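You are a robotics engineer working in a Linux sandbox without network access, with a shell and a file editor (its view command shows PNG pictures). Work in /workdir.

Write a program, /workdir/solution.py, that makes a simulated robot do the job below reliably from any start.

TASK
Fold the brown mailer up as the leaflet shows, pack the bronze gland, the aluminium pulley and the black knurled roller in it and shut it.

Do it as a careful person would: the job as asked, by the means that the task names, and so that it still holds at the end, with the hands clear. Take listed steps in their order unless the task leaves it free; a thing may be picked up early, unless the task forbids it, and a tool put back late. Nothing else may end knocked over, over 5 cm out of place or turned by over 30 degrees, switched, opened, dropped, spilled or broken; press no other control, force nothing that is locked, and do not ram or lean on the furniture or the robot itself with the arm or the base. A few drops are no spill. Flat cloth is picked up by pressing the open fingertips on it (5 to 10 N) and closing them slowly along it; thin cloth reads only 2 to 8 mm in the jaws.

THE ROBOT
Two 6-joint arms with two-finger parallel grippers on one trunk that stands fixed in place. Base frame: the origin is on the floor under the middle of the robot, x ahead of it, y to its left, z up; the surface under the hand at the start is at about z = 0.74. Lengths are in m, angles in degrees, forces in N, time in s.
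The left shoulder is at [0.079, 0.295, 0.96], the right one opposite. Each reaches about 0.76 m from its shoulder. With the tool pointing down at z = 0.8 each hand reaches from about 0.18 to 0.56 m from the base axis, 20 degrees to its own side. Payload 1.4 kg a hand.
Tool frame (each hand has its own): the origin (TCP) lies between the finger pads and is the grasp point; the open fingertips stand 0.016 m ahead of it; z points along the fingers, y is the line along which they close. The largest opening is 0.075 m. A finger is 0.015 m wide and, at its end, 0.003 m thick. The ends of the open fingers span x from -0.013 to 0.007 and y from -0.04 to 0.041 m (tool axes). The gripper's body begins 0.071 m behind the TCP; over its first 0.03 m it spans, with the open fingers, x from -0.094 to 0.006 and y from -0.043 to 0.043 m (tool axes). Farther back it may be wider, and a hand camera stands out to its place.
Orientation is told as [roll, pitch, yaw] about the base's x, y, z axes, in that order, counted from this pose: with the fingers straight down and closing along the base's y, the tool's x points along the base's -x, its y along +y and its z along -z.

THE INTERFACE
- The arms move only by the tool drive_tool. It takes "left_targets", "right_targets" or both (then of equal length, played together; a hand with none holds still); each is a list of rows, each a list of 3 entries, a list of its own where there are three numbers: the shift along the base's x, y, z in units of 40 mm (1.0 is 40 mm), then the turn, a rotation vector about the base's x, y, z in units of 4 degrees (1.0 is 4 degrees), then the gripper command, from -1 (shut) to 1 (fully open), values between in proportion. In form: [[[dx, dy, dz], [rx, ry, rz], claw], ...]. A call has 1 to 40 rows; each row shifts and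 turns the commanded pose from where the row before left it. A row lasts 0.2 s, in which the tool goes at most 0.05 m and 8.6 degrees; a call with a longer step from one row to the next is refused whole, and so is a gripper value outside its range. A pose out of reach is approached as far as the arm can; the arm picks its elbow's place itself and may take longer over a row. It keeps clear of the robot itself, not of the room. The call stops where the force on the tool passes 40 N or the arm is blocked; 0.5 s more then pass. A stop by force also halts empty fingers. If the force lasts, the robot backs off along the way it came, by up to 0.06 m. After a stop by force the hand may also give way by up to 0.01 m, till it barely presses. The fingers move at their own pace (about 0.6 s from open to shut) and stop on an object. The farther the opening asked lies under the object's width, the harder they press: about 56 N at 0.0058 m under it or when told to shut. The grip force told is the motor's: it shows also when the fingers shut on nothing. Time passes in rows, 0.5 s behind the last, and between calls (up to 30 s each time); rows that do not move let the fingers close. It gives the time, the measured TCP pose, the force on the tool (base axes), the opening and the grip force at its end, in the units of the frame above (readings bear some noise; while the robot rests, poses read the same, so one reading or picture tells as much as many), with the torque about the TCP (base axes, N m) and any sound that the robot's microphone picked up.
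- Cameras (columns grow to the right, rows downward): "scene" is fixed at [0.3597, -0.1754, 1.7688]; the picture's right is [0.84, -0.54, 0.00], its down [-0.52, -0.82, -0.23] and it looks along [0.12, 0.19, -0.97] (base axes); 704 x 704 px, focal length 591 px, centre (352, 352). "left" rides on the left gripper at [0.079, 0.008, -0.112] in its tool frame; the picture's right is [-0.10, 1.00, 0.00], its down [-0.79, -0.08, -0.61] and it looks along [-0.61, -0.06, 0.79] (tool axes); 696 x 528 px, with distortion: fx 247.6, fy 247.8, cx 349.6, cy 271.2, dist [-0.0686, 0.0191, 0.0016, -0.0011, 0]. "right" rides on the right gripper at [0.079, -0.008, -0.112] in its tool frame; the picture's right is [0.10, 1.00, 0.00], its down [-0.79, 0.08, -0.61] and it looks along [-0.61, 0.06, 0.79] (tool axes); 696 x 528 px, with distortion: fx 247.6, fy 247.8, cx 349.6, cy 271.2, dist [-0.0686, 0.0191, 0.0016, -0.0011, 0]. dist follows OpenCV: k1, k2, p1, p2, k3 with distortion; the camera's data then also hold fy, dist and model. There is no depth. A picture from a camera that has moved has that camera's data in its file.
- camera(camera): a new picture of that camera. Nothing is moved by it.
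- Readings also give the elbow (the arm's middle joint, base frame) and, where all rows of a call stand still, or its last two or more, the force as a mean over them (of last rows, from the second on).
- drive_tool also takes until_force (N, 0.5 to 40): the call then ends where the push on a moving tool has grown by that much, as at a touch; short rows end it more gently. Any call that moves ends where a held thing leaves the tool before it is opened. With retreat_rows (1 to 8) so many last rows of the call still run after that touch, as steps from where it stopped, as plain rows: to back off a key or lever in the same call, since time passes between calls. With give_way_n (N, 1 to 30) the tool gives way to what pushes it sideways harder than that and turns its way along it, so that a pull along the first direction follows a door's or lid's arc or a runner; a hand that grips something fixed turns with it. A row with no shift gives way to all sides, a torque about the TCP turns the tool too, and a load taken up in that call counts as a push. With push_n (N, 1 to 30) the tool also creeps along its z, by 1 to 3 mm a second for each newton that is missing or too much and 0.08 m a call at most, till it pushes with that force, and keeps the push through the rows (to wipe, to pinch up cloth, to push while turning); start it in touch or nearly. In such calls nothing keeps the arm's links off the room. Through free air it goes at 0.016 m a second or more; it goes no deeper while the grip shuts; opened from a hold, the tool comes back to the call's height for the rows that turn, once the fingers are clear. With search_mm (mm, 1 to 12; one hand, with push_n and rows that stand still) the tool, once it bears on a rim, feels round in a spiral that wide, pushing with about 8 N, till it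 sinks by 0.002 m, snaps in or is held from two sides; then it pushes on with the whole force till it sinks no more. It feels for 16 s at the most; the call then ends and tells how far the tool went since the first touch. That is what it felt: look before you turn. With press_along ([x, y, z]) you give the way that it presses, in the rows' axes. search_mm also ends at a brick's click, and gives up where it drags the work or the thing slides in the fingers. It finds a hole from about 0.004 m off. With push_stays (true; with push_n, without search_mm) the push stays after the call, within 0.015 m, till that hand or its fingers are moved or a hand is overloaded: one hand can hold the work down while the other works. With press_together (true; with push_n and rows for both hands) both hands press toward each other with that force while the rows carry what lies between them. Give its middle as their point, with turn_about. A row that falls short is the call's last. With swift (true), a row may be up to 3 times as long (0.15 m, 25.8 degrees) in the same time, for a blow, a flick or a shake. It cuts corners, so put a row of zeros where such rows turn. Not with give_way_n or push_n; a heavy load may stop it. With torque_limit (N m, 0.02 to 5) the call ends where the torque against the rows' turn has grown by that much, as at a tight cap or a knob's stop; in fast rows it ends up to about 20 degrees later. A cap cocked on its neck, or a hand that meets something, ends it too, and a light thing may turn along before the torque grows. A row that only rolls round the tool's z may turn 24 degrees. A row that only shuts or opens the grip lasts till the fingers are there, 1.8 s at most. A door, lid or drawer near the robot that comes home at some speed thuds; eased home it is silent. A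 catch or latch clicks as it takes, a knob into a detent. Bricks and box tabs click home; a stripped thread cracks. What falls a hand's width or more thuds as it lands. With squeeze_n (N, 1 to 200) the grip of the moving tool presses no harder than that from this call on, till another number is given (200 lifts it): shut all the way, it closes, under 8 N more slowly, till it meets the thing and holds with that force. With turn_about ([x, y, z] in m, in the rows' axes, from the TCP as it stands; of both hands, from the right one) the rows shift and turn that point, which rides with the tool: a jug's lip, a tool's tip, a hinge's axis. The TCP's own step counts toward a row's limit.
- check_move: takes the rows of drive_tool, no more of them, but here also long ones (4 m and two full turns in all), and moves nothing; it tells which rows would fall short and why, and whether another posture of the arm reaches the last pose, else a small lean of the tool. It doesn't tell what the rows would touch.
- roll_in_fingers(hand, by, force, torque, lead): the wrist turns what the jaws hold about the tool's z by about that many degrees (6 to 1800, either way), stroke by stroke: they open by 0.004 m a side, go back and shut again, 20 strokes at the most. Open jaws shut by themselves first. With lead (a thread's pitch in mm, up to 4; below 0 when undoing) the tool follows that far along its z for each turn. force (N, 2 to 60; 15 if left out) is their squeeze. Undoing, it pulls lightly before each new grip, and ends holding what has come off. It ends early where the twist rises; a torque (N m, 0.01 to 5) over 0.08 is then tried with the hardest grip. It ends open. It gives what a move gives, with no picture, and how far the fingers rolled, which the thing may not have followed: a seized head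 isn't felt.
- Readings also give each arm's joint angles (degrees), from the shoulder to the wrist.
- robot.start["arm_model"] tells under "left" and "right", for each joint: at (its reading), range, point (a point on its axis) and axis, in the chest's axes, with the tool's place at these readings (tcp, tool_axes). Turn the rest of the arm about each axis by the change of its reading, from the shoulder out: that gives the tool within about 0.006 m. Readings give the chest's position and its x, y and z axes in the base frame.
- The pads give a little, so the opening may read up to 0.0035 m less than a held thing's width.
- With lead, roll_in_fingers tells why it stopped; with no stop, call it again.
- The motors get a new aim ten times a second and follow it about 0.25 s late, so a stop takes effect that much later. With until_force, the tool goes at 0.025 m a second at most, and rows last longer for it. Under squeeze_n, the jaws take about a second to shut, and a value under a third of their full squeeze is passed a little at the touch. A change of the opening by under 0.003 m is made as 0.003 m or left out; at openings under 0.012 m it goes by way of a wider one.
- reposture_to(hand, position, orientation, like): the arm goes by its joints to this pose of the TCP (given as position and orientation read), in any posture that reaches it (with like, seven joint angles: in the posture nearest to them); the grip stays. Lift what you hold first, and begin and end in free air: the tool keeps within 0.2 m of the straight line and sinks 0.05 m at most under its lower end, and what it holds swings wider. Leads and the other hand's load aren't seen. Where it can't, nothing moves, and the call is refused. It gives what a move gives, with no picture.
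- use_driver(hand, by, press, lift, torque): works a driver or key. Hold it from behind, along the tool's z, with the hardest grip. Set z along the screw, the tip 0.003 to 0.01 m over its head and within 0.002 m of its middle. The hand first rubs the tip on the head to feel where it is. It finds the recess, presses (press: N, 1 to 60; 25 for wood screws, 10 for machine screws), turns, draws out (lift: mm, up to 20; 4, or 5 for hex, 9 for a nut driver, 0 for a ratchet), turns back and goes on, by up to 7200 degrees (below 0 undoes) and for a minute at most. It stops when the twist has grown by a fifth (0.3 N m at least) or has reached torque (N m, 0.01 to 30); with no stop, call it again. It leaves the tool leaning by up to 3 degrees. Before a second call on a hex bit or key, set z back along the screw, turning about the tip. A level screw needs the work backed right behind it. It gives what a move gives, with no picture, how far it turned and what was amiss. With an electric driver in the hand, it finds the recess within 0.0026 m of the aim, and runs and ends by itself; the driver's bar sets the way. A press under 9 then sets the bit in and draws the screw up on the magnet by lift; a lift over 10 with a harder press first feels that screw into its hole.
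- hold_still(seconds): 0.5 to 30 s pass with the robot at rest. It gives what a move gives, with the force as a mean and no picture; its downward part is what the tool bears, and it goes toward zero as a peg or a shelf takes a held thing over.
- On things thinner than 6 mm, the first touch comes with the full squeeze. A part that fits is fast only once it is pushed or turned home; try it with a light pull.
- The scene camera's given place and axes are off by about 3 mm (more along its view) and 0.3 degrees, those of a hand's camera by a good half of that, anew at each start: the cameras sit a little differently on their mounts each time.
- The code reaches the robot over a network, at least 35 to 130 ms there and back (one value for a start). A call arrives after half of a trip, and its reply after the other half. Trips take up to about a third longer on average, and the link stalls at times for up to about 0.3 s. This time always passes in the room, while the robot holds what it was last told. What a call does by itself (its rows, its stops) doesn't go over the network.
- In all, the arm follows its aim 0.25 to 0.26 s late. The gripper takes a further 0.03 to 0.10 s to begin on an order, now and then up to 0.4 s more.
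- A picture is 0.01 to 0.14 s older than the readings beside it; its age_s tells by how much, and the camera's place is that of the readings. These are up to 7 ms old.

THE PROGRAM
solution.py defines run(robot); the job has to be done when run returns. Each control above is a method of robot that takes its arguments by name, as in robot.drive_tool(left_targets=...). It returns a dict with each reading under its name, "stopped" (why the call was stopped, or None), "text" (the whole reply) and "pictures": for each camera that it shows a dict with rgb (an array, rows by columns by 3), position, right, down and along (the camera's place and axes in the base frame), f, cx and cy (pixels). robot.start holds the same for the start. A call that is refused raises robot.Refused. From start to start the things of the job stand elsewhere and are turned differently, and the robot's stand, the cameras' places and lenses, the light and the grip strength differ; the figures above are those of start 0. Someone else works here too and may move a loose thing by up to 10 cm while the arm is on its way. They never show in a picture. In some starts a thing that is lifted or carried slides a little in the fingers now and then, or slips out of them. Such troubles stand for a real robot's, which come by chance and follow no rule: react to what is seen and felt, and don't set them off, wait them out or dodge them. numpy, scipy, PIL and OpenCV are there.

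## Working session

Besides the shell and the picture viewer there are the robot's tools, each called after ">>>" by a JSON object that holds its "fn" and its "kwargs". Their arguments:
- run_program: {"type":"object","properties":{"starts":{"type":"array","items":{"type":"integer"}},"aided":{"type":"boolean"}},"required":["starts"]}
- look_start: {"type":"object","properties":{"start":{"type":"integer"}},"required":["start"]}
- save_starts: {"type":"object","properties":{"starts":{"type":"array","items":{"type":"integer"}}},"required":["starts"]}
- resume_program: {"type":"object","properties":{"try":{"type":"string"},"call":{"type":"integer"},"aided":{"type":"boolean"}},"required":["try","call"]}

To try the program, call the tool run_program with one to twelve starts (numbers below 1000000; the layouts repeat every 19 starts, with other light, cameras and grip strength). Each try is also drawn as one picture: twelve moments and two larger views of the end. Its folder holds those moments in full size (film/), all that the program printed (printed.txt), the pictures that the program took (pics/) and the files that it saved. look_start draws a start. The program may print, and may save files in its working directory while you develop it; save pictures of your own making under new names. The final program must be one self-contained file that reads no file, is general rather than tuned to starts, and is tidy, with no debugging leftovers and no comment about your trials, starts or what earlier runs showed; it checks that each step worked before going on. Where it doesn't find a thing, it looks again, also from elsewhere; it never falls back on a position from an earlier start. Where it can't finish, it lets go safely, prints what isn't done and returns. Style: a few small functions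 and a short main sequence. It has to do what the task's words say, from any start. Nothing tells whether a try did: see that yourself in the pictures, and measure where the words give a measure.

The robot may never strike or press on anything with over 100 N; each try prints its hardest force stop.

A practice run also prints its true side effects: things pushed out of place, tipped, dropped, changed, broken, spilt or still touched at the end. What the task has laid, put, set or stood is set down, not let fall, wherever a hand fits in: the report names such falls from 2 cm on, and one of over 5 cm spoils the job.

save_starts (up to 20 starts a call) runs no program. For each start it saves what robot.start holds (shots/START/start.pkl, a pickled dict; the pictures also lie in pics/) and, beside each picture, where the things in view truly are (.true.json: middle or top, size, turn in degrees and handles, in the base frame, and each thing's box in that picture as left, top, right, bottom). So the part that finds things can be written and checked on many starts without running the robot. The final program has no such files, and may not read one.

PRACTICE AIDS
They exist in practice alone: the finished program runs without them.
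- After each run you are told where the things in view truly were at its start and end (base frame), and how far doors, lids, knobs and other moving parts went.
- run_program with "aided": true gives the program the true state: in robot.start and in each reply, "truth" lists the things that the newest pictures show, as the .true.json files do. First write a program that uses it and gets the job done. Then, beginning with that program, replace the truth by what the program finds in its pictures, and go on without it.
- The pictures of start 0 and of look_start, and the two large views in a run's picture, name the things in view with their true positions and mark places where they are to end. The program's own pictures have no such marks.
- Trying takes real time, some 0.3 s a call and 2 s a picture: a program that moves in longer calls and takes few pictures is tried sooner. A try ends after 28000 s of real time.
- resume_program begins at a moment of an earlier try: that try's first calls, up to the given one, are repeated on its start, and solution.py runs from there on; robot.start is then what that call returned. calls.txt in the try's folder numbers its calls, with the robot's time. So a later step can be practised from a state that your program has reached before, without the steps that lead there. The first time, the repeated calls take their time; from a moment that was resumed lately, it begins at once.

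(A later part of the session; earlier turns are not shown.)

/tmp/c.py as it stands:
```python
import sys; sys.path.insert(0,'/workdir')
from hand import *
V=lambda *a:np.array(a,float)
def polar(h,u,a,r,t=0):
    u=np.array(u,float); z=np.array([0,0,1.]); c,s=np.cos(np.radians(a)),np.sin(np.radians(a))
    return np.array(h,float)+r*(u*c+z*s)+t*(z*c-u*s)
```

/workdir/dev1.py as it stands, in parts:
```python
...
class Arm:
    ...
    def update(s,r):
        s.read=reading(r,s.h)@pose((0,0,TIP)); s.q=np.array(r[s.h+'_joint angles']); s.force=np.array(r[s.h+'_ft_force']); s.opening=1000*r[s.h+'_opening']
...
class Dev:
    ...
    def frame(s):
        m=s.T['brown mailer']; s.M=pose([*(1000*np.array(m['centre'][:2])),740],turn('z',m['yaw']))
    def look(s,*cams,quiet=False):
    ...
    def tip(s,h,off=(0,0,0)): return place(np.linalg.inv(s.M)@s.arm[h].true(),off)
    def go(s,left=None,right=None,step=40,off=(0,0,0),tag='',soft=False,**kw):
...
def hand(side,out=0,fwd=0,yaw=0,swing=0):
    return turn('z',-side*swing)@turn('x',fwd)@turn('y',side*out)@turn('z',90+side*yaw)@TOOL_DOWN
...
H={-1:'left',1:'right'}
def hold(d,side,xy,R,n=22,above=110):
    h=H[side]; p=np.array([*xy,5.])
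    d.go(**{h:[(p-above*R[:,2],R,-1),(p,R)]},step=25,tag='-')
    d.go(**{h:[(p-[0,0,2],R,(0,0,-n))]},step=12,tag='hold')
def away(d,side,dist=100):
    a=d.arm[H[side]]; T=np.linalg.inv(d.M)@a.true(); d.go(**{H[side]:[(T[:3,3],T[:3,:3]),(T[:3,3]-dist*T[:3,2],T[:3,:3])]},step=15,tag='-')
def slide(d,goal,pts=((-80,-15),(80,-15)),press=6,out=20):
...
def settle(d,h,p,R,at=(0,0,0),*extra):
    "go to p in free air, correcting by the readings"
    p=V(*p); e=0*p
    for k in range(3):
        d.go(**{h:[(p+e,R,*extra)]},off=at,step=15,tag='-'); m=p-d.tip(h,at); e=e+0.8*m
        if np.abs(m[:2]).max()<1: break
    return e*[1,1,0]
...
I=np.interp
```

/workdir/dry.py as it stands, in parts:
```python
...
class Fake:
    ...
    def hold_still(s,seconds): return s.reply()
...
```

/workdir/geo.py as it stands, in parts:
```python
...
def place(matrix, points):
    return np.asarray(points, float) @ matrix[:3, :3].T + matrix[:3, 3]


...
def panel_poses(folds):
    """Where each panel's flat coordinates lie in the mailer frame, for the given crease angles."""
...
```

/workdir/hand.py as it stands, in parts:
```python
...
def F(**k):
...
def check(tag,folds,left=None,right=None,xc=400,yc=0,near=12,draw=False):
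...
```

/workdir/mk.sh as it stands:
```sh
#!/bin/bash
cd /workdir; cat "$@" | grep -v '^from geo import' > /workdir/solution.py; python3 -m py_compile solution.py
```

>>> {"fn": "resume_program", "kwargs": {"try": "037_start10", "call": 75, "aided": true}}

```text
start 10: the program ran to its end; ended at 613 s after 50 calls; force stops 0; side effects: parts mailer lid is still touched; parts mailer right inner is still touched; picture: runs/039_start10/film.png
truly, at the start (base frame, m): brown mailer middle [0.371, 0.037, 0.741], turned -101.0 degrees; bronze gland middle [0.336, 0.265, 0.748], turned -47.0 degrees; brown mailer inside top [0.375, 0.036, 0.743], turned -101.0 degrees; aluminium pulley middle [0.535, 0.243, 0.748], turned -148.0 degrees; black knurled roller middle [0.556, -0.235, 0.748], turned 101.0 degrees; brown mailer right outer wall middle [0.346, -0.092, 0.741], turned to -0.0 degrees (shut 90.0, open 0.0); brown mailer left front ear middle [0.31, 0.17, 0.741], turned to -0.0 degrees (shut 90.0, open 0.0); brown mailer right wall top middle [0.339, -0.128, 0.741], turned to 0.0 degrees (shut 90.0, open 0.0); brown mailer left outer wall middle [0.397, 0.166, 0.741], turned to -0.0 degrees (shut 90.0, open 0.0); brown mailer left wall top middle [0.404, 0.201, 0.741], turned to 0.0 degrees (shut 90.0, open 0.0); brown mailer right front ear middle [0.265, -0.064, 0.741], turned to -0.0 degrees (shut 90.0, open 0.0); brown mailer right inner wall middle [0.333, -0.163, 0.741], turned to 0.0 degrees (shut 90.0, open 0.0); brown mailer left inner wall middle [0.41, 0.236, 0.741], turned to 0.0 degrees (shut 90.0, open 0.0); brown mailer right back ear middle [0.433, -0.096, 0.741], turned to 0.0 degrees (shut 90.0, open 0.0);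 brown mailer left back ear middle [0.478, 0.137, 0.741], turned to 0.0 degrees (shut 90.0, open 0.0); brown mailer front wall middle [0.286, 0.053, 0.741], turned to 0.0 degrees (shut 90.0, open 0.0)
truly, at the end (base frame, m): brown mailer middle [0.355, 0.031, 0.741], turned -95.0 degrees; bronze gland middle [0.351, 0.438, 0.748], turned -27.0 degrees; brown mailer inside top [0.359, 0.03, 0.743], turned -95.0 degrees; aluminium pulley middle [0.452, 0.442, 0.748], turned -122.0 degrees; black knurled roller middle [0.381, -0.436, 0.748], turned 71.0 degrees; brown mailer right inner wall middle [0.338, -0.172, 0.741], turned to 0.3 degrees (shut 90.0, open 0.0); brown mailer right wall top middle [0.341, -0.137, 0.741], turned to -0.3 degrees (shut 90.0, open 0.0); brown mailer left lid wing middle [0.335, 0.144, 0.825], turned to 0.0 degrees (shut 90.0, open 0.0); brown mailer right outer wall middle [0.344, -0.1, 0.742], turned to 0.0 degrees (shut 90.0, open 0.0); brown mailer lid middle [0.325, 0.033, 0.825], turned to 1.6 degrees (shut 90.0, open 0.0); brown mailer left back ear middle [0.398, 0.146, 0.764], turned to -1.4 degrees (shut 90.0, open 0.0); brown mailer back wall middle [0.386, 0.028, 0.765], turned to 134.4 degrees (shut 90.0, open 0.0); brown mailer right back ear middle [0.377, -0.091, 0.764], turned to -1.4 degrees (shut 90.0, open 0.0); brown mailer left outer wall middle [0.366, 0.162, 0.742], turned to 0.0 degrees (shut 90.0, open 0.0); brown mailer right lid wing middle [0.316, -0.078, 0.825], turned to 0.0 degrees (shut 90.0, open 0.0); brown mailer right front ear middle [0.26, -0.081, 0.742], turned to 1.2 degrees (shut 90.0, open 0.0)
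truly, parts that move: brown mailer right outer wall turns from 90 (shut) to 0 (open) degrees: -0 at the start, -0 to 0.6 on the way, 0 at the end; brown mailer left front ear turns from 90 (shut) to 0 (open) degrees: -0 at the start, -0 to -0 on the way, -0 at the end; brown mailer right wall top turns from 90 (shut) to 0 (open) degrees: 0 at the start, -0.3 to 0 on the way, -0.3 at the end; brown mailer left outer wall turns from 90 (shut) to 0 (open) degrees: -0 at the start, -0 to -0 on the way, 0 at the end; brown mailer left wall top turns from 90 (shut) to 0 (open) degrees: 0 at the start, 0 to 0 on the way, 0 at the end; brown mailer right front ear turns from 90 (shut) to 0 (open) degrees: -0 at the start, -0 to 1.3 on the way, 1.2 at the end; brown mailer right inner wall turns from 90 (shut) to 0 (open) degrees: 0 at the start, 0 to 0.3 on the way, 0.3 at the end; brown mailer left inner wall turns from 90 (shut) to 0 (open) degrees: 0 at the start, 0 to 0 on the way, 0 at the end
  LOOK [0. 0.] -95.0 tilt 0 B=40 F=1 rbe=1 rfe=1
hold r [189.9  -2.7   0.1] F[ 0.1 -0.7 21.1] o0
 l [-57.3 223.7  89. ] F[ 0.2 -1.7  0.5] o0
 l [-52.6   2.4  62.4] F[2.1 3.  1.2] o0
  LOOK [0. 0.] -95.0 tilt 0 B=132 Lid=3 rfe=1
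  LOOK [0. 0.] -95.0 tilt 0 B=132 Lid=3 rfe=1
  LOOK [0. 0.] -95.0 tilt 0 B=64 Lid=1 rfe=1
110.5
  LOOK [0. 0.] -95.0 tilt 0 B=134 Lid=2 rfe=1
  LOOK [0. 0.] -95.0 tilt 0 B=77 Lid=1 rfe=1
150.8
  LOOK [0. 0.] -95.0 tilt 0 B=135 lbe=-1 Lid=2 rbe=-1 rfe=1
  LOOK [ 0. -1.] -95.0 tilt 0 B=78 lbe=-1 Lid=1 rbe=-1 rfe=1
221.8
  LOOK [ 0. -1.] -95.0 tilt 0 B=135 lbe=-1 Lid=2 rbe=-1 rfe=1
  LOOK [ 0. -1.] -95.0 tilt 0 B=78 lbe=-1 Lid=1 rbe=-1 rfe=1
353.8
  LOOK [-1. -2.] -95.0 tilt 0 B=135 lbe=-2 Lid=2 rbe=-2 rfe=1
  LOOK [-1. -2.] -95.0 tilt 0 B=78 lbe=-1 Lid=1 rbe=-1 rfe=1
608.5
  GAP left [-7.3  1.9 -1.9]
```

```bash
cd /workdir
tail -3 runs/039*/calls.txt; cat > /tmp/k.py <<'E'
exec(open('/tmp/c.py').read()); I=np.interp
K=dict(xc=425,yc=-70)
HR=(V(45,10,3),hand(1,30,10,90),0)
R=lambda a:hand(-1,I(a,[20,90,140],[40,40,15]),0,0,I(a,[20,90,140],[78,70,60]))
C=lambda a:(polar((-45,-54,1.5),(0,-1,0),a,I(a,[20,60,130],[58,50,52]),-4),R(a))
check('pinch',F(B=80,F=25),left=(*C(15),0),right=(V(60,-46,3)-hand(1,0,-25,90)@V(0,-34,0),hand(1,0,-25,90),64),**K)
for a in(15,30,60,90,115,140): check(a,F(B=80,F=a),left=(*C(a),0),right=HR,**K)
def ear(s,e,a,w,r=38,z=36,t=-4):
    P=panel_poses({e:w,f"{['left','right'][s>0]} {e} ear":a})[f"{['left','right'][s>0]} {e} ear"]
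    return place(P,(s*(95+r),(54+z)*(1 if e=='back' else -1),t))
K=dict(xc=425,yc=0)
for a in(-10,0,30,60,90,120,150):
    check(f'back {a}',F(B=82,F=82,lbe=max(a,0)),left=(ear(-1,'back',a,82),hand(-1,60,0,0,I(a,[0,90,150],[0,5,35])),0),right=HR,**K)
for a in(-10,0,30,60,90,120,150):
    check(f'front {a}',F(B=82,F=82,lbe=85,lfe=max(a,0)),left=(ear(-1,'front',a,82),hand(-1,40,0,90,I(a,[0,90,150],[15,0,0])),0),right=HR,**K)
E
python3 /tmp/k.py
```

```text
123 608.5 s drive_tool
124 608.5 s camera
125 613.2 s drive_tool
pinch L: UNREACH 28 [ 60.  31. 138. -19. 118. 118.] front/f1-=-1 plate/motor=2 | R: floor/f0-=1 front/f0+=3
15 L: UNREACH 28 [ 60.  31. 138. -19. 118. 118.] front/f0+=-3 plate/motor=2 | R: floor/f0-=-1
30 L: UNREACH 22 [ 58.  28. 138. -17. 117. 118.] front/f0+=-4 plate/motor=10 | R: floor/f0-=-1
60 L: UNREACH 5 [ 54.  26. 136. -16. 113. 118.] front/f1-=-4 | R: floor/f0-=-1
90 L: lim5[ 49.  26. 133. -15. 108. 113.] front/f0-=-0 plate/fore=-9 | R: floor/f0-=-1 front/body=5 rfe/body=6
115 L: front/f0-=-0 plate/fore=-4 | R: floor/f0-=-1 front/f4+=-5 rfe/f4+=5
140 L: front/f0-=0 | R: floor/f0-=-1 front/f2+=-8 | hands cam-body=16
back -10 L: lbe/f0-=1 | R: floor/f0-=-1
back 0 L: lbe/f0+=-3 | R: floor/f0-=-1
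back 30 L: lbe/f0-=-1 | R: floor/f0-=-1
back 60 L: lbe/f0-=-0 | R: floor/f0-=-1
back 90 L: lbe/f0-=1 lw/f4-=6 | R: floor/f0-=-1
back 120 L: lbe/f0-=1 lw/f4-=3 | R: floor/f0-=-1
back 150 L: back/f1-=8 lbe/f0-=0 lw/f4-=3 | R: floor/f0-=-1
front -10 L: lfe/f0+=0 | R: floor/f0-=-1
front 0 L: lfe/f0+=-3 | R: floor/f0-=-1
front 30 L: lfe/f0+=-3 | R: floor/f0-=-1
front 60 L: lfe/f0+=-3 | R: floor/f0-=-1
front 90 L: lfe/f0+=-2 | R: floor/f0-=-1
front 120 L: lfe/f0-=-1 | R: floor/f0-=-1
front 150 L: front/f2-=11 lfe/f0-=-1 | R: floor/f0-=-1
```

```bash
cd /workdir; cat > /tmp/k.py <<'E'
exec(open('/tmp/c.py').read()); I=np.interp
HR=(V(48,21,3),hand(1,25,3,90),0)
for K in(dict(xc=430,yc=-70),):
  for out,yaw,sw in((42,15,62),(45,0,58),(40,20,70)):
    print(K,out,yaw,sw)
    R=lambda a:hand(-1,I(a,[20,60,140],[out,out,22]),0,I(a,[30,120],[yaw,45]),I(a,[20,90,140],[sw,sw-10,30]))
    C=lambda a:(polar((-45,-54,1.5),(0,-1,0),a,I(a,[20,60,130],[58,52,52]),-4),R(a))
    check('pinch',F(B=80,F=25),left=(*C(15),0),right=(V(60,-46,3)-hand(1,0,-25,90)@V(0,-34,0),hand(1,0,-25,90),64),**K)
    for a in(15,30,60,90,115,138): check(a,F(B=80,F=a),left=(*C(a),0),right=HR,**K)
E
python3 /tmp/k.py
```

```text
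{'xc': 430, 'yc': -70} 42 15 62
pinch L: front/f1+=-4 lfe/f1+=9 plate/fore=-19 | R: floor/f0-=1 front/f0+=3
15 L: front/f0+=-3 plate/fore=-19 | R: floor/f0+=-2 back/body=10 lid/body=4 rbe/f3-=12 rw/body=4
30 L: front/f0-=-3 plate/fore=-13 | R: floor/f0+=-2 back/body=10 lid/body=4 rbe/f3-=12 rw/body=4
60 L: front/f0-=-3 plate/fore=-6 | R: floor/f0+=-2 back/body=10 lid/body=4 rbe/f3-=12 rw/body=4
90 L: front/f0+=-3 plate/fore=-10 | R: floor/f0+=-2 back/body=10 lid/body=4 rbe/f3-=12 rw/body=4
115 L: front/f0-=-2 plate/fore=20 | R: floor/f0+=-2 front/f3+=8 back/body=10 lid/body=4 rbe/f3-=12 rfe/f3+=10 rw/body=4 | hands f4--f3+=19
138 L: front/f0+=-0 lid/f3+=5 lw/f3+=5 | R: floor/f0+=-2 front/f2+=3 back/body=10 lid/body=4 rbe/f3-=12 rw/body=4 | hands f3--f3-=11
{'xc': 430, 'yc': -70} 45 0 58
pinch L: front/f1-=-4 lfe/f1+=3 plate/fore=-16 | R: floor/f0-=1 front/f0+=3
15 L: front/f0+=-3 lfe/f1+=8 plate/fore=-16 | R: floor/f0+=-2 back/body=10 lid/body=4 rbe/f3-=12 rw/body=4
30 L: front/f0+=-3 lfe/f1+=7 plate/fore=-17 | R: floor/f0+=-2 back/body=10 lid/body=4 rbe/f3-=12 rw/body=4
60 L: front/f1+=-4 plate/fore=-8 | R: floor/f0+=-2 back/body=10 lid/body=4 rbe/f3-=12 rw/body=4
90 L: front/f0-=-3 plate/fore=-8 | R: floor/f0+=-2 back/body=10 lid/body=4 rbe/f3-=12 rw/body=4
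115 L: front/f0+=-2 plate/fore=20 | R: floor/f0+=-2 front/f3+=8 back/body=10 lid/body=4 rbe/f3-=12 rfe/f3+=10 rw/body=4 | hands f3--f3+=19
138 L: front/f0+=-0 lid/f3+=5 lw/f3+=5 | R: floor/f0+=-2 front/f2+=3 back/body=10 lid/body=4 rbe/f3-=12 rw/body=4 | hands f3--f3-=11
{'xc': 430, 'yc': -70} 40 20 70
pinch L: front/f1+=-4 lfe/f1+=10 plate/fore=-19 | R: floor/f0-=1 front/f0+=3
15 L: front/f0+=-3 plate/fore=-19 | R: floor/f0+=-2 back/body=10 lid/body=4 rbe/f3-=12 rw/body=4
30 L: front/f0+=-3 plate/fore=-17 | R: floor/f0+=-2 back/body=10 lid/body=4 rbe/f3-=12 rw/body=4
60 L: front/f0+=-3 plate/fore=-7 | R: floor/f0+=-2 back/body=10 lid/body=4 rbe/f3-=12 rw/body=4
90 L: front/f0-=-3 plate/fore=-13 | R: floor/f0+=-2 back/body=10 lid/body=4 rbe/f3-=12 rw/body=4
115 L: front/f0+=-2 plate/fore=18 | R: floor/f0+=-2 front/f3+=8 back/body=10 lid/body=4 rbe/f3-=12 rfe/f3+=10 rw/body=4 | hands f3--f3+=18
138 L: front/f0+=-0 lid/f3+=4 lw/f3+=5 | R: floor/f0+=-2 front/f2+=3 back/body=10 lid/body=4 rbe/f3-=12 rw/body=4 | hands f3--f3-=11
```

```bash
cd /workdir; cat >> dev1.py <<'E'
def L(d): d.look('left','right','scene')
def back2(d,a0=40):
    hold(d,1,(185,0),hand(1,35,0,0),above=70,n=20)
    R=lambda a:hand(-1,I(a,[45,95,130,170],[68,62,30,20]),0,I(a,[95,135],[0,80]),I(a,[45,90,120,170],[8,-8,-25,-10]))
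    C=lambda a,X=-55:(polar((X,54,1.5),(0,1,0),a,I(a,[95,130],[190,86]),I(a,[95,130],[-8,-4])),R(a))
    S=lambda a:(C(a,-110)[0],hand(-1,62,0,0,20))
    d.go(left=[S(a0-10),C(a0-10)]+[C(a) for a in(45,60,80,90,100,110,120,130,140,150)],step=20); d.robot.hold_still(seconds=20); L(d)
    d.go(left=[C(a) for a in range(140,69,-10)]+[S(70)],step=30,tag='-'); away(d,1,70); L(d); d.frame()
def front(d):
    h='right'; p=V(78,-47,3); Q=lambda a:hand(1,0,-a,90); at=(0,-38.5,0); F=(0,3,-24); go=lambda *w,**k:d.go(**{h:list(w)},**k)
    R=lambda a:hand(-1,I(a,[20,60,140],[42,42,22]),0,I(a,[30,120],[15,30]),I(a,[20,90,140],[62,52,25]))
    C=lambda a,r=0:(polar((-50,-54,1.5),(0,-1,0),a,r or I(a,[20,60,130],[57,52,52]),-4),R(a))
    d.go(left=[(V(-90,-135,70),R(0),-1),(V(-60,-135,20),R(0))],right=[(p+[0,0,80],Q(2),1),(p+[0,0,15]-Q(2)@V(*at),Q(2))],tag='-')
    p=p+settle(d,h,p+[0,0,6],Q(2),at); print(d.tip(h,at),d.arm[h].opening)
    go((p,Q(2)),(p,Q(2),(0,0,F[2])),off=at,step=10,tag='-')
    go((p,Q(2),-1,F),off=at,squeeze_n=14,tag='-'); o=d.arm[h].opening
    go(*[(p,Q(a),F,dict(M=(-0.25,0,0))) for a in(8,15,21)],off=(0,-(o/2+2),0),step=10,tag=f'rolled {o}'); d.look(h)
    assert d.A['F']>12
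    d.go(left=[C(12,78),C(12),C(20)],step=15,tag='under'); d.look('left')
    go((p,Q(21),1,(0,0,-10)),off=at,squeeze_n=200,tag='-')
    go((p,Q(21)),(p+[0,15,45],Q(15)),off=at,step=20,tag='-')
    hold(d,1,(50,21),hand(1,25,3,90),above=50,n=20); L(d); assert d.A['F']>10
    for A in((30,45,60),(75,90,105,120,130),(140,150)): d.go(left=[C(a) for a in A],step=12); L(d)
    d.robot.hold_still(seconds=20); L(d)
    d.go(left=[C(a) for a in(135,120,100,80,62)]+[C(62,100)],step=25,tag='-'); L(d)
def ear_point(s,e,a,w,r=38,z=36,t=-4):
    n=f"{H[s]} {e} ear"; return place(panel_poses({e:w,n:a})[n],(s*(95+r),(54+z)*(1 if e=='back' else -1),t))
def ear(d,s,e,top=150):
    w=d.A[e[0].upper()] if not d.fake else 82; h=H[s]
    R=(lambda a:hand(s,60,0,0,I(a,[0,90,150],[0,5,35]))) if e=='back' else (lambda a:hand(s,40,0,90,I(a,[0,90,150],[15,0,0])))
    C=lambda a:(ear_point(s,e,a,w),R(a)); p=C(-25)[0]; go=lambda *w,**k:d.go(**{h:list(w)},**k)
    if e=='back': go((V(s*200,0,70),R(0),-1),(V(s*185,p[1],p[2]+15),R(0)),C(-25),tag='-')
    else: go((p+[0,0,70],R(0),-1),C(-25),tag='-')
    for A in((0,20,40,60,80),(100,120,135,top)): go(*[C(a) for a in A],step=12); L(d)
    d.robot.hold_still(seconds=8)
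    p=C(60)[0]; go(*[C(a) for a in(125,100,80,60)],(p+[s*50,-10*(e=='back'),45],R(60)),step=25,tag='-'); L(d)
E
cat > e.py <<'E'
def run(robot):
    d=Dev(robot,10); L(d)
    if d.fake: d.T['brown mailer'].update(centre=[.357,.03,.741],yaw=-95)
    d.frame(); back2(d)
    d.go(left=[(V(-200,0,130),hand(-1,20,0,90))],right=[(V(200,0,130),hand(1,20,0,90))],tag='-')
    slide(d,(430,-50,-88),pts=((-200,0),(200,0)),press=8)
    front(d); d.frame()
    ear(d,-1,'back'); ear(d,-1,'front')
E
./mk.sh geo.py fit0.py cal.py dev1.py e.py; python3 dry.py 10
```

```text
dry ok 34 calls 82 scall 13 e.py:[7, -23]  l keepout=-33@19/20 cam
call 18 e.py:[7, -17]  l keepout=-28@1/4 cam
call 23 e.py:[7, -13]  l keepout=-2@1/5 cam
```

```bash
cd /workdir; sed -i 's/I(a,\[30,120\],\[15,30\]),I(a,\[20,90,140\],\[62,52,25\])/I(a,[30,120],[0,30]),I(a,[20,90,140],[60,52,25])/; s/(V(-90,-135,70),R(0),-1),(V(-60,-135,20),R(0))/(V(-80,-110,70),R(0),-1),(V(-55,-126,30),R(0))/; s/C(12,78),C(12)/C(11,74),C(12)/; s/C(62,100)/C(62,85)/' dev1.py; sed -i 's/(430,-50,-88)/(440,-60,-88)/' e.py; ./mk.sh geo.py fit0.py cal.py dev1.py e.py; python3 dry.py 10
```

```text
dry ok 34 calls 83 scall 13 e.py:[7, -23]  l keepout=-1@22/22 j4
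call 18 e.py:[7, -17]  l keepout=-2@1/5 cam
```

>>> {"fn": "resume_program", "kwargs": {"try": "037_start10", "call": 75, "aided": true}}

```text
start 10: the program crashed; ended at 162 s after 34 calls; force stops 0; side effects: parts mailer is still touched; picture: runs/040_start10/film.png
truly, at the start (base frame, m): brown mailer middle [0.371, 0.037, 0.741], turned -101.0 degrees; bronze gland middle [0.336, 0.265, 0.748], turned -47.0 degrees; brown mailer inside top [0.375, 0.036, 0.743], turned -101.0 degrees; aluminium pulley middle [0.535, 0.243, 0.748], turned -148.0 degrees; black knurled roller middle [0.556, -0.235, 0.748], turned 101.0 degrees; brown mailer right outer wall middle [0.346, -0.092, 0.741], turned to -0.0 degrees (shut 90.0, open 0.0); brown mailer left front ear middle [0.31, 0.17, 0.741], turned to -0.0 degrees (shut 90.0, open 0.0); brown mailer right wall top middle [0.339, -0.128, 0.741], turned to 0.0 degrees (shut 90.0, open 0.0); brown mailer left outer wall middle [0.397, 0.166, 0.741], turned to -0.0 degrees (shut 90.0, open 0.0); brown mailer left wall top middle [0.404, 0.201, 0.741], turned to 0.0 degrees (shut 90.0, open 0.0); brown mailer right front ear middle [0.265, -0.064, 0.741], turned to -0.0 degrees (shut 90.0, open 0.0); brown mailer right inner wall middle [0.333, -0.163, 0.741], turned to 0.0 degrees (shut 90.0, open 0.0); brown mailer left inner wall middle [0.41, 0.236, 0.741], turned to 0.0 degrees (shut 90.0, open 0.0); brown mailer right back ear middle [0.433, -0.096, 0.741], turned to 0.0 degrees (shut 90.0, open 0.0); brown mailer left back ear middle [0.478, 0.137, 0.741], turned to 0.0 degrees (shut 90.0, open 0.0); brown mailer front wall middle [0.286, 0.053, 0.741], turned to 0.0 degrees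 (shut 90.0, open 0.0)
truly, at the end (base frame, m): brown mailer middle [0.415, -0.037, 0.742], turned -90.0 degrees; bronze gland middle [0.351, 0.438, 0.748], turned -27.0 degrees; brown mailer inside top [0.419, -0.037, 0.743], turned -90.0 degrees; aluminium pulley middle [0.452, 0.442, 0.748], turned -122.0 degrees; black knurled roller middle [0.381, -0.436, 0.748], turned 71.0 degrees; brown mailer right front ear middle [0.33, -0.156, 0.742], turned to 1.2 degrees (shut 90.0, open 0.0); brown mailer right outer wall middle [0.415, -0.169, 0.742], turned to 0.0 degrees (shut 90.0, open 0.0); brown mailer left front ear middle [0.33, 0.081, 0.742], turned to 0.0 degrees (shut 90.0, open 0.0); brown mailer front wall middle [0.329, -0.037, 0.742], turned to 0.0 degrees (shut 90.0, open 0.0); brown mailer right wall top middle [0.415, -0.205, 0.742], turned to -0.0 degrees (shut 90.0, open 0.0); brown mailer right back ear middle [0.478, -0.156, 0.772], turned to -1.1 degrees (shut 90.0, open 0.0); brown mailer right inner wall middle [0.415, -0.241, 0.742], turned to 0.0 degrees (shut 90.0, open 0.0); brown mailer back wall middle [0.478, -0.038, 0.773], turned to 74.2 degrees (shut 90.0, open 0.0); brown mailer left outer wall middle [0.416, 0.094, 0.742], turned to 0.0 degrees (shut 90.0, open 0.0); brown mailer right lid wing middle [0.501, -0.149, 0.856], turned to 0.0 degrees (shut 90.0, open 0.0); brown mailer left wall top middle [0.416, 0.13, 0.742], turned to -0.1 degrees (shut 90.0, open 0.0)
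truly, parts that move: brown mailer right outer wall turns from 90 (shut) to 0 (open) degrees: -0 at the start, -0 to 0.6 on the way, 0 at the end; brown mailer left front ear turns from 90 (shut) to 0 (open) degrees: -0 at the start, -0 to -0 on the way, 0 at the end; brown mailer right wall top turns from 90 (shut) to 0 (open) degrees: 0 at the start, -0.3 to 0 on the way, -0 at the end; brown mailer left outer wall turns from 90 (shut) to 0 (open) degrees: -0 at the start, -0 to -0 on the way, 0 at the end; brown mailer left wall top turns from 90 (shut) to 0 (open) degrees: 0 at the start, -0.1 to 0 on the way, -0.1 at the end; brown mailer right front ear turns from 90 (shut) to 0 (open) degrees: -0 at the start, -0 to 1.3 on the way, 1.2 at the end; brown mailer right inner wall turns from 90 (shut) to 0 (open) degrees: 0 at the start, 0 to 0.3 on the way, 0 at the end; brown mailer left inner wall turns from 90 (shut) to 0 (open) degrees: 0 at the start, 0 to 0.1 on the way, 0.1 at the end
  LOOK [0. 0.] -95.0 tilt 0 B=40 F=1 rbe=1 rfe=1
hold r [190.4  -2.3   0.2] F[ 1.4  0.4 20.4] o0
 l [-51.1   1.   55.4] F[-0.3  3.9  3.7] o0
  LOOK [0. 0.] -95.0 tilt 0 B=138 lbe=-5 Lid=4 rbe=-5 rfe=1
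  LOOK [0. 0.] -95.0 tilt 0 B=80 lbe=-1 Lid=1 rbe=-1 rfe=1
  GAP left [ 2.6 -4.8  5.3]
  GAP left [ 2.6 -2.7  6. ]
slid [0.417, -0.038, 0.741] -90.0
  GAP left [-2.6 -5.2 -7. ]
- l [ -60.  -123.5   37. ] F[-1.3 -1.1  2.5] o0 r [ 80.  -86.7  23.6] F[-0.  -0.1  0.4] o75 : row 21 (row 21: the arm would meet the robot's body; short by 0.006 m and 0.0 degrees)
[ 77.3 -46.1   8.9] 74.89999999999999
rolled 53.0 r [ 75.9 -32.   -4.7] F[ 1.7 -1.5 21.8] o20
  LOOK [-1. -2.] -90.0 tilt 0 B=74 rbe=-1 rfe=1
Traceback (most recent call last):
  File "solution.py", line 376, in run
    front(d); d.frame()
    ~~~~~^^^
  File "solution.py", line 351, in front
    assert d.A['F']>12
           ^^^^^^^^^^^
AssertionError
```

```bash
cd /workdir
sed -i 's/Q(2)/Q(-2)/g; s/; d.robot.hold_still(seconds=20); L(d)/; L(d)/; /^    d.robot.hold_still(seconds=20); L(d)/d; /d.robot.hold_still(seconds=8)/d' dev1.py; grep -n hold_still dev1.py
sed -i 's/slide(d,(440,-60,-88),pts=((-200,0),(200,0)),press=8)/slide(d,(450,-68,-88),pts=((-190,0),(190,0)),press=14)/' e.py; ./mk.sh geo.py fit0.py cal.py dev1.py e.py; python3 dry.py 10
```

```text
dry ok 34 calls 85 scall 18 e.py:[7, -15]  l keepout=8@1/5 j4
```

>>> {"fn": "resume_program", "kwargs": {"try": "037_start10", "call": 75, "aided": true}}

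```text
start 10: the program crashed; ended at 152 s after 42 calls; force stops 0; side effects: parts mailer is still touched; picture: runs/041_start10/film.png
truly, at the start (base frame, m): brown mailer middle [0.371, 0.037, 0.741], turned -101.0 degrees; bronze gland middle [0.336, 0.265, 0.748], turned -47.0 degrees; brown mailer inside top [0.375, 0.036, 0.743], turned -101.0 degrees; aluminium pulley middle [0.535, 0.243, 0.748], turned -148.0 degrees; black knurled roller middle [0.556, -0.235, 0.748], turned 101.0 degrees; brown mailer right outer wall middle [0.346, -0.092, 0.741], turned to -0.0 degrees (shut 90.0, open 0.0); brown mailer left front ear middle [0.31, 0.17, 0.741], turned to -0.0 degrees (shut 90.0, open 0.0); brown mailer right wall top middle [0.339, -0.128, 0.741], turned to 0.0 degrees (shut 90.0, open 0.0); brown mailer left outer wall middle [0.397, 0.166, 0.741], turned to -0.0 degrees (shut 90.0, open 0.0); brown mailer left wall top middle [0.404, 0.201, 0.741], turned to 0.0 degrees (shut 90.0, open 0.0); brown mailer right front ear middle [0.265, -0.064, 0.741], turned to -0.0 degrees (shut 90.0, open 0.0); brown mailer right inner wall middle [0.333, -0.163, 0.741], turned to 0.0 degrees (shut 90.0, open 0.0); brown mailer left inner wall middle [0.41, 0.236, 0.741], turned to 0.0 degrees (shut 90.0, open 0.0); brown mailer right back ear middle [0.433, -0.096, 0.741], turned to 0.0 degrees (shut 90.0, open 0.0); brown mailer left back ear middle [0.478, 0.137, 0.741], turned to 0.0 degrees (shut 90.0, open 0.0); brown mailer front wall middle [0.286, 0.053, 0.741], turned to 0.0 degrees (shut 90.0, open 0.0)
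truly, at the end (base frame, m): brown mailer middle [0.419, -0.041, 0.741], turned -90.0 degrees; bronze gland middle [0.351, 0.438, 0.748], turned -27.0 degrees; brown mailer inside top [0.423, -0.041, 0.743], turned -90.0 degrees; aluminium pulley middle [0.452, 0.442, 0.748], turned -122.0 degrees; black knurled roller middle [0.381, -0.436, 0.748], turned 71.0 degrees; brown mailer right outer wall middle [0.419, -0.172, 0.742], turned to 0.0 degrees (shut 90.0, open 0.0); brown mailer right back ear middle [0.489, -0.16, 0.768], turned to -1.3 degrees (shut 90.0, open 0.0); brown mailer back wall middle [0.49, -0.041, 0.77], turned to 59.4 degrees (shut 90.0, open 0.0); brown mailer left front ear middle [0.334, 0.079, 0.745], turned to -0.0 degrees (shut 90.0, open 0.0); brown mailer front wall middle [0.333, -0.04, 0.746], turned to 7.2 degrees (shut 90.0, open 0.0); brown mailer right wall top middle [0.419, -0.208, 0.742], turned to -0.0 degrees (shut 90.0, open 0.0); brown mailer right front ear middle [0.334, -0.159, 0.746], turned to 1.1 degrees (shut 90.0, open 0.0); brown mailer right lid wing middle [0.533, -0.152, 0.843], turned to 0.0 degrees (shut 90.0, open 0.0); brown mailer lid middle [0.533, -0.041, 0.844], turned to 0.1 degrees (shut 90.0, open 0.0); brown mailer right inner wall middle [0.419, -0.244, 0.742], turned to 0.0 degrees (shut 90.0, open 0.0); brown mailer left outer wall middle [0.42, 0.091, 0.742], turned to 0.0 degrees (shut 90.0, open 0.0)
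truly, parts that move: brown mailer right outer wall turns from 90 (shut) to 0 (open) degrees: -0 at the start, -0 to 0.6 on the way, 0 at the end; brown mailer left front ear turns from 90 (shut) to 0 (open) degrees: -0 at the start, -0 to -0 on the way, -0 at the end; brown mailer right wall top turns from 90 (shut) to 0 (open) degrees: 0 at the start, -0.3 to 0 on the way, -0 at the end; brown mailer left outer wall turns from 90 (shut) to 0 (open) degrees: -0 at the start, -0 to -0 on the way, 0 at the end; brown mailer left wall top turns from 90 (shut) to 0 (open) degrees: 0 at the start, -0.2 to 0 on the way, -0.2 at the end; brown mailer right front ear turns from 90 (shut) to 0 (open) degrees: -0 at the start, -0 to 1.3 on the way, 1.1 at the end; brown mailer right inner wall turns from 90 (shut) to 0 (open) degrees: 0 at the start, 0 to 0.3 on the way, 0 at the end; brown mailer left inner wall turns from 90 (shut) to 0 (open) degrees: 0 at the start, 0 to 0.2 on the way, 0.2 at the end
  LOOK [0. 0.] -95.0 tilt 0 B=40 F=1 rbe=1 rfe=1
hold r [190.4  -2.3   0.2] F[ 1.4  0.4 20.4] o0
 l [-51.4   0.6  56.4] F[0.1 3.2 4.2] o0
  LOOK [0. 0.] -95.0 tilt 0 B=137 lbe=-2 Lid=3 rbe=-2 rfe=1
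  LOOK [0. 0.] -95.0 tilt 0 B=66 lbe=-1 Lid=1 rbe=-1 rfe=1
  GAP left [10.3 -9.8  7.2]
  GAP right [5.3 4.  3.9]
  GAP left [ 3.3 -3.2  6.2]
slid [0.419, -0.041, 0.741] -90.0
  GAP left [-1.5 -5.3 -6.1]
- l [ -60.1 -124.7   36. ] F[-1.3 -0.1  1.2] o0 r [ 79.5 -84.8  22.6] F[-0.2  1.1  0.8] o75 : row 21 (row 21: the arm would meet the robot's body; short by 0.006 m and 0.0 degrees)
[ 79.  -47.7   8.4] 74.89999999999999
rolled 69.1 r [ 77.9 -46.3  -0. ] F[ 1.5 -4.1 22.9] o68
  LOOK [-1.  0.] -90.0 tilt 0 B=59 F=25 rbe=-1 rfe=1
  GAP left [ 15.7 -10.  -19.1]
under l [ -59.7 -124.8   36.1] F[-0.3  0.8  1. ] o0 : row 1 (row 1: the arm would meet the robot's body; short by 0.012 m and 0.0 degrees)
  LOOK [-1.  0.] -90.0 tilt 0 B=59 F=25 rbe=-1 rfe=1
hold r [55.1 16.   2.5] F[-1.5  0.8 16.9] o0
  LOOK [0. 0.] -90.0 tilt 0 B=59 F=7 rbe=-1 rfe=1
Traceback (most recent call last):
  File "solution.py", line 374, in run
    front(d); d.frame()
    ~~~~~^^^
  File "solution.py", line 355, in front
    hold(d,1,(50,21),hand(1,25,3,90),above=50,n=20); L(d); assert d.A['F']>10
                                                                  ^^^^^^^^^^^
AssertionError
```

View /workdir/runs/041_start10/film.png

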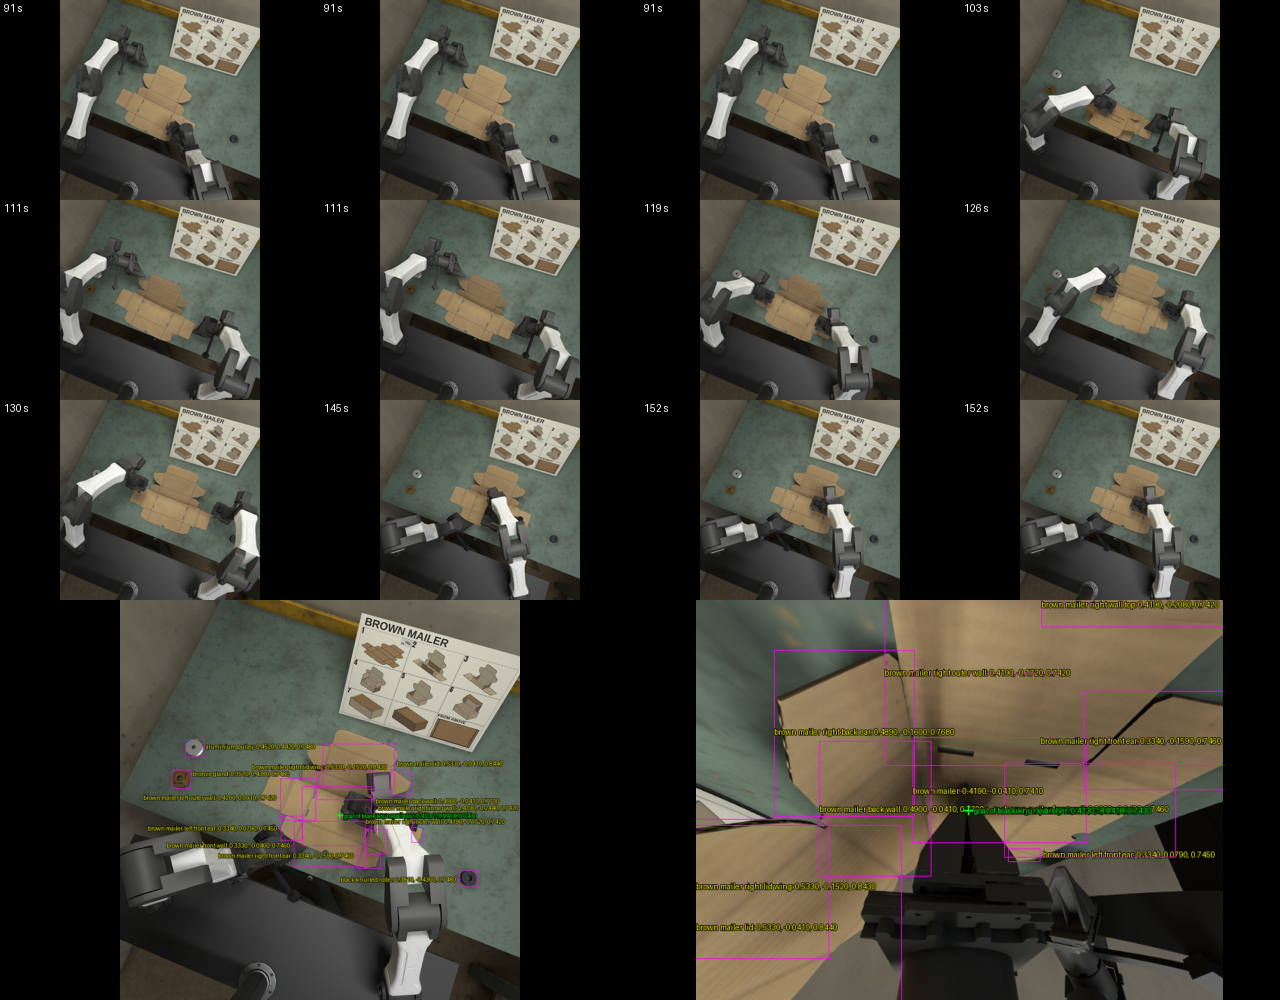

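```bash
cd /workdir; cat >> dev1.py <<'E'
def shift(d,goal,tol=(10,3),**k):
    for n in range(4):
        now=V(*d.M[:2,3],np.degrees(np.arctan2(d.M[1,0],d.M[0,0]))); e=V(*goal)-now; e[2]=(e[2]+180)%360-180
        if np.hypot(*e[:2])<tol[0] and abs(e[2])<tol[1]: return
        g=V(*goal)+(0 if d.fake else 1)*(e*[.2,.2,.3]+V(*(6*e[:2]/max(np.hypot(*e[:2]),6)),np.clip(e[2],-2,2)))
        slide(d,g,**k)
E
python3 - <<'E'
s=open('/workdir/dev1.py').read()
s=s.replace("130,140,150)],step=20); L(d)","130,140,150)],step=20); d.robot.hold_still(seconds=20); L(d)")
s=s.replace("    d.go(left=[C(a) for a in(135,120,100,80,62)]","    d.robot.hold_still(seconds=20); L(d)\n    d.go(left=[C(a) for a in(135,120,100,80,62)]")
open('/workdir/dev1.py','w').write(s)
E
cat > e.py <<'E'
def run(robot):
    d=Dev(robot,10); L(d)
    if d.fake: d.T['brown mailer'].update(centre=[.357,.03,.741],yaw=-95)
    d.frame(); back2(d); robot.hold_still(seconds=20); L(d)
    d.go(left=[(V(-200,0,130),hand(-1,20,0,90))],right=[(V(200,0,130),hand(1,20,0,90))],tag='-'); L(d)
    shift(d,(440,-75,-103),pts=((-195,-20),(195,-20)),press=10); L(d)
    front(d); d.frame()
    ear(d,-1,'back'); ear(d,-1,'front')
E
./mk.sh geo.py fit0.py cal.py dev1.py e.py; python3 dry.py 10
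```

```text
dry ok 34 calls 83 scall 27 e.py:[8, -9, -10]  l UNREACH=-38@10/12 J4
call 28 e.py:[8, -7, -10]  l UNREACH=-139@6/10 J2
call 29 e.py:[8, -7, -10]  l UNREACH=-214@6/6 J2
call 30 e.py:[8, -6, -10]  l UNREACH=-195@1/9 J2
call 31 e.py:[8, -8, -10]  l UNREACH=-278@11/13 J2
call 32 e.py:[8, -7, -10]  l UNREACH=-222@10/10 J2
call 33 e.py:[8, -7, -10]  l UNREACH=-222@2/6 J2
call 34 e.py:[8, -6, -10]  l UNREACH=-268@7/7 J2
```

```bash
cd /workdir; cat > e.py <<'E'
def run(robot):
    d=Dev(robot,10); L(d)
    if d.fake: d.T['brown mailer'].update(centre=[.357,.03,.741],yaw=-95)
    d.frame(); back2(d); robot.hold_still(seconds=20); L(d)
    d.go(left=[(V(-200,0,130),hand(-1,20,0,90))],right=[(V(200,0,130),hand(1,20,0,90))],tag='-'); L(d)
    shift(d,(440,-75,-103),pts=((-195,-20),(195,-20)),press=10); L(d)
    front(d); d.frame()
    d.go(left=[(V(-100,-120,100),hand(-1,30,0,45,30)),(V(-200,-20,130),hand(-1,20,0,90))],right=[(V(50,0,110),hand(1,25,3,90)),(V(200,0,130),hand(1,20,0,90))],tag='-')
    shift(d,(385,0,-90),pts=((-195,-20),(195,-20)),press=10); L(d)
    for s in(-1,1):
        hold(d,-s,(-s*45,5),hand(-s,25,3,90),above=110,n=18)
        ear(d,s,'back'); ear(d,s,'front'); away(d,-s,120)
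E
./mk.sh geo.py fit0.py cal.py dev1.py e.py; python3 dry.py 10
```

```text
dry ok 54 calls 135 s
```

>>> {"fn": "resume_program", "kwargs": {"try": "037_start10", "call": 75, "aided": true}}

```text
start 10: the program crashed; ended at 207 s after 63 calls; force stops 0; side effects: parts mailer is still touched; parts mailer front is still touched; picture: runs/042_start10/film.png
truly, at the start (base frame, m): brown mailer middle [0.371, 0.037, 0.741], turned -101.0 degrees; bronze gland middle [0.336, 0.265, 0.748], turned -47.0 degrees; brown mailer inside top [0.375, 0.036, 0.743], turned -101.0 degrees; aluminium pulley middle [0.535, 0.243, 0.748], turned -148.0 degrees; black knurled roller middle [0.556, -0.235, 0.748], turned 101.0 degrees; brown mailer right outer wall middle [0.346, -0.092, 0.741], turned to -0.0 degrees (shut 90.0, open 0.0); brown mailer left front ear middle [0.31, 0.17, 0.741], turned to -0.0 degrees (shut 90.0, open 0.0); brown mailer right wall top middle [0.339, -0.128, 0.741], turned to 0.0 degrees (shut 90.0, open 0.0); brown mailer left outer wall middle [0.397, 0.166, 0.741], turned to -0.0 degrees (shut 90.0, open 0.0); brown mailer left wall top middle [0.404, 0.201, 0.741], turned to 0.0 degrees (shut 90.0, open 0.0); brown mailer right front ear middle [0.265, -0.064, 0.741], turned to -0.0 degrees (shut 90.0, open 0.0); brown mailer right inner wall middle [0.333, -0.163, 0.741], turned to 0.0 degrees (shut 90.0, open 0.0); brown mailer left inner wall middle [0.41, 0.236, 0.741], turned to 0.0 degrees (shut 90.0, open 0.0); brown mailer right back ear middle [0.433, -0.096, 0.741], turned to 0.0 degrees (shut 90.0, open 0.0); brown mailer left back ear middle [0.478, 0.137, 0.741], turned to 0.0 degrees (shut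 90.0, open 0.0); brown mailer front wall middle [0.286, 0.053, 0.741], turned to 0.0 degrees (shut 90.0, open 0.0)
truly, at the end (base frame, m): brown mailer middle [0.442, -0.08, 0.741], turned -104.0 degrees; bronze gland middle [0.351, 0.438, 0.748], turned -27.0 degrees; brown mailer inside top [0.446, -0.081, 0.743], turned -104.0 degrees; aluminium pulley middle [0.452, 0.442, 0.748], turned -122.0 degrees; black knurled roller middle [0.381, -0.436, 0.748], turned 71.0 degrees; brown mailer front wall middle [0.358, -0.059, 0.747], turned to 10.0 degrees (shut 90.0, open 0.0); brown mailer right back ear middle [0.475, -0.211, 0.771], turned to -1.1 degrees (shut 90.0, open 0.0); brown mailer back wall middle [0.504, -0.096, 0.773], turned to 71.9 degrees (shut 90.0, open 0.0); brown mailer right outer wall middle [0.41, -0.208, 0.742], turned to 0.1 degrees (shut 90.0, open 0.0); brown mailer left front ear middle [0.388, 0.056, 0.747], turned to 0.0 degrees (shut 90.0, open 0.0); brown mailer right wall top middle [0.401, -0.243, 0.742], turned to -0.1 degrees (shut 90.0, open 0.0); brown mailer right front ear middle [0.331, -0.175, 0.747], turned to 1.1 degrees (shut 90.0, open 0.0); brown mailer right lid wing middle [0.503, -0.211, 0.854], turned to 0.0 degrees (shut 90.0, open 0.0); brown mailer lid middle [0.53, -0.102, 0.854], turned to 0.0 degrees (shut 90.0, open 0.0); brown mailer right inner wall middle [0.392, -0.278, 0.742], turned to 0.1 degrees (shut 90.0, open 0.0); brown mailer left outer wall middle [0.474, 0.047, 0.742], turned to 0.0 degrees (shut 90.0, open 0.0)
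truly, parts that move: brown mailer right outer wall turns from 90 (shut) to 0 (open) degrees: -0 at the start, -0 to 0.6 on the way, 0.1 at the end; brown mailer left front ear turns from 90 (shut) to 0 (open) degrees: -0 at the start, -0 to -0 on the way, 0 at the end; brown mailer right wall top turns from 90 (shut) to 0 (open) degrees: 0 at the start, -0.3 to 0 on the way, -0.1 at the end; brown mailer left outer wall turns from 90 (shut) to 0 (open) degrees: -0 at the start, -0 to -0 on the way, 0 at the end; brown mailer left wall top turns from 90 (shut) to 0 (open) degrees: 0 at the start, -0.2 to 0 on the way, -0.1 at the end; brown mailer right front ear turns from 90 (shut) to 0 (open) degrees: -0 at the start, -0 to 1.3 on the way, 1.1 at the end; brown mailer right inner wall turns from 90 (shut) to 0 (open) degrees: 0 at the start, 0 to 0.3 on the way, 0.1 at the end; brown mailer left inner wall turns from 90 (shut) to 0 (open) degrees: 0 at the start, 0 to 0.2 on the way, 0.1 at the end
  LOOK [0. 0.] -95.0 tilt 0 B=40 F=1 rbe=1 rfe=1
hold r [190.2  -3.3   0.2] F[ 0.   0.6 20.8] o0
 l [-51.6  -0.3  57.2] F[-0.6  2.6  3.7] o0
  LOOK [0. 0.] -95.0 tilt 0 B=138 lbe=-4 Lid=4 rbe=-4 rfe=1
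  LOOK [0. 0.] -95.0 tilt 0 B=80 lbe=-1 Lid=1 rbe=-1 rfe=1
  LOOK [0. 0.] -95.0 tilt 0 B=80 lbe=-1 Lid=1 rbe=-1 rfe=1
  LOOK [0. 0.] -95.0 tilt 0 lbe=-1 rbe=-1 rfe=1
  GAP left [ 0.4 -5.6  7.3]
  GAP left [ 2.3 -2.3  7.7]
slid [0.444, -0.06, 0.741] -109.0
  GAP left [ 4.6 -4.3  6.8]
  GAP left [ 2.5 -3.8  8.1]
slid [0.44, -0.079, 0.741] -103.0
  LOOK [-0.  0.] -103.0 tilt 0 lbe=-1 rbe=-1 rfe=1
[ 79.1 -47.    8.6] 74.89999999999999
rolled 69.9 r [ 78.9 -45.5  -0.5] F[-0.  -5.1 24.1] o69
  LOOK [-0.  0.] -103.0 tilt 0 B=72 F=25 rbe=-1 rfe=1
  GAP left [ 8.1 -2.3  9.4]
under l [ -50.2 -117.5    8.1] F[-0.2 -0.7 -1.2] o0
  LOOK [-0.  0.] -103.0 tilt 0 B=72 F=25 rbe=-1 rfe=1
hold r [55.3 17.3  1.7] F[-0.1  0.2 20.1] o0
  LOOK [1. 2.] -104.0 tilt 0 B=72 F=10 rbe=-1 rfe=1
Traceback (most recent call last):
  File "solution.py", line 381, in run
    front(d); d.frame()
    ~~~~~^^^
  File "solution.py", line 355, in front
    hold(d,1,(50,21),hand(1,25,3,90),above=50,n=20); L(d); assert d.A['F']>10
                                                                  ^^^^^^^^^^^
AssertionError
```

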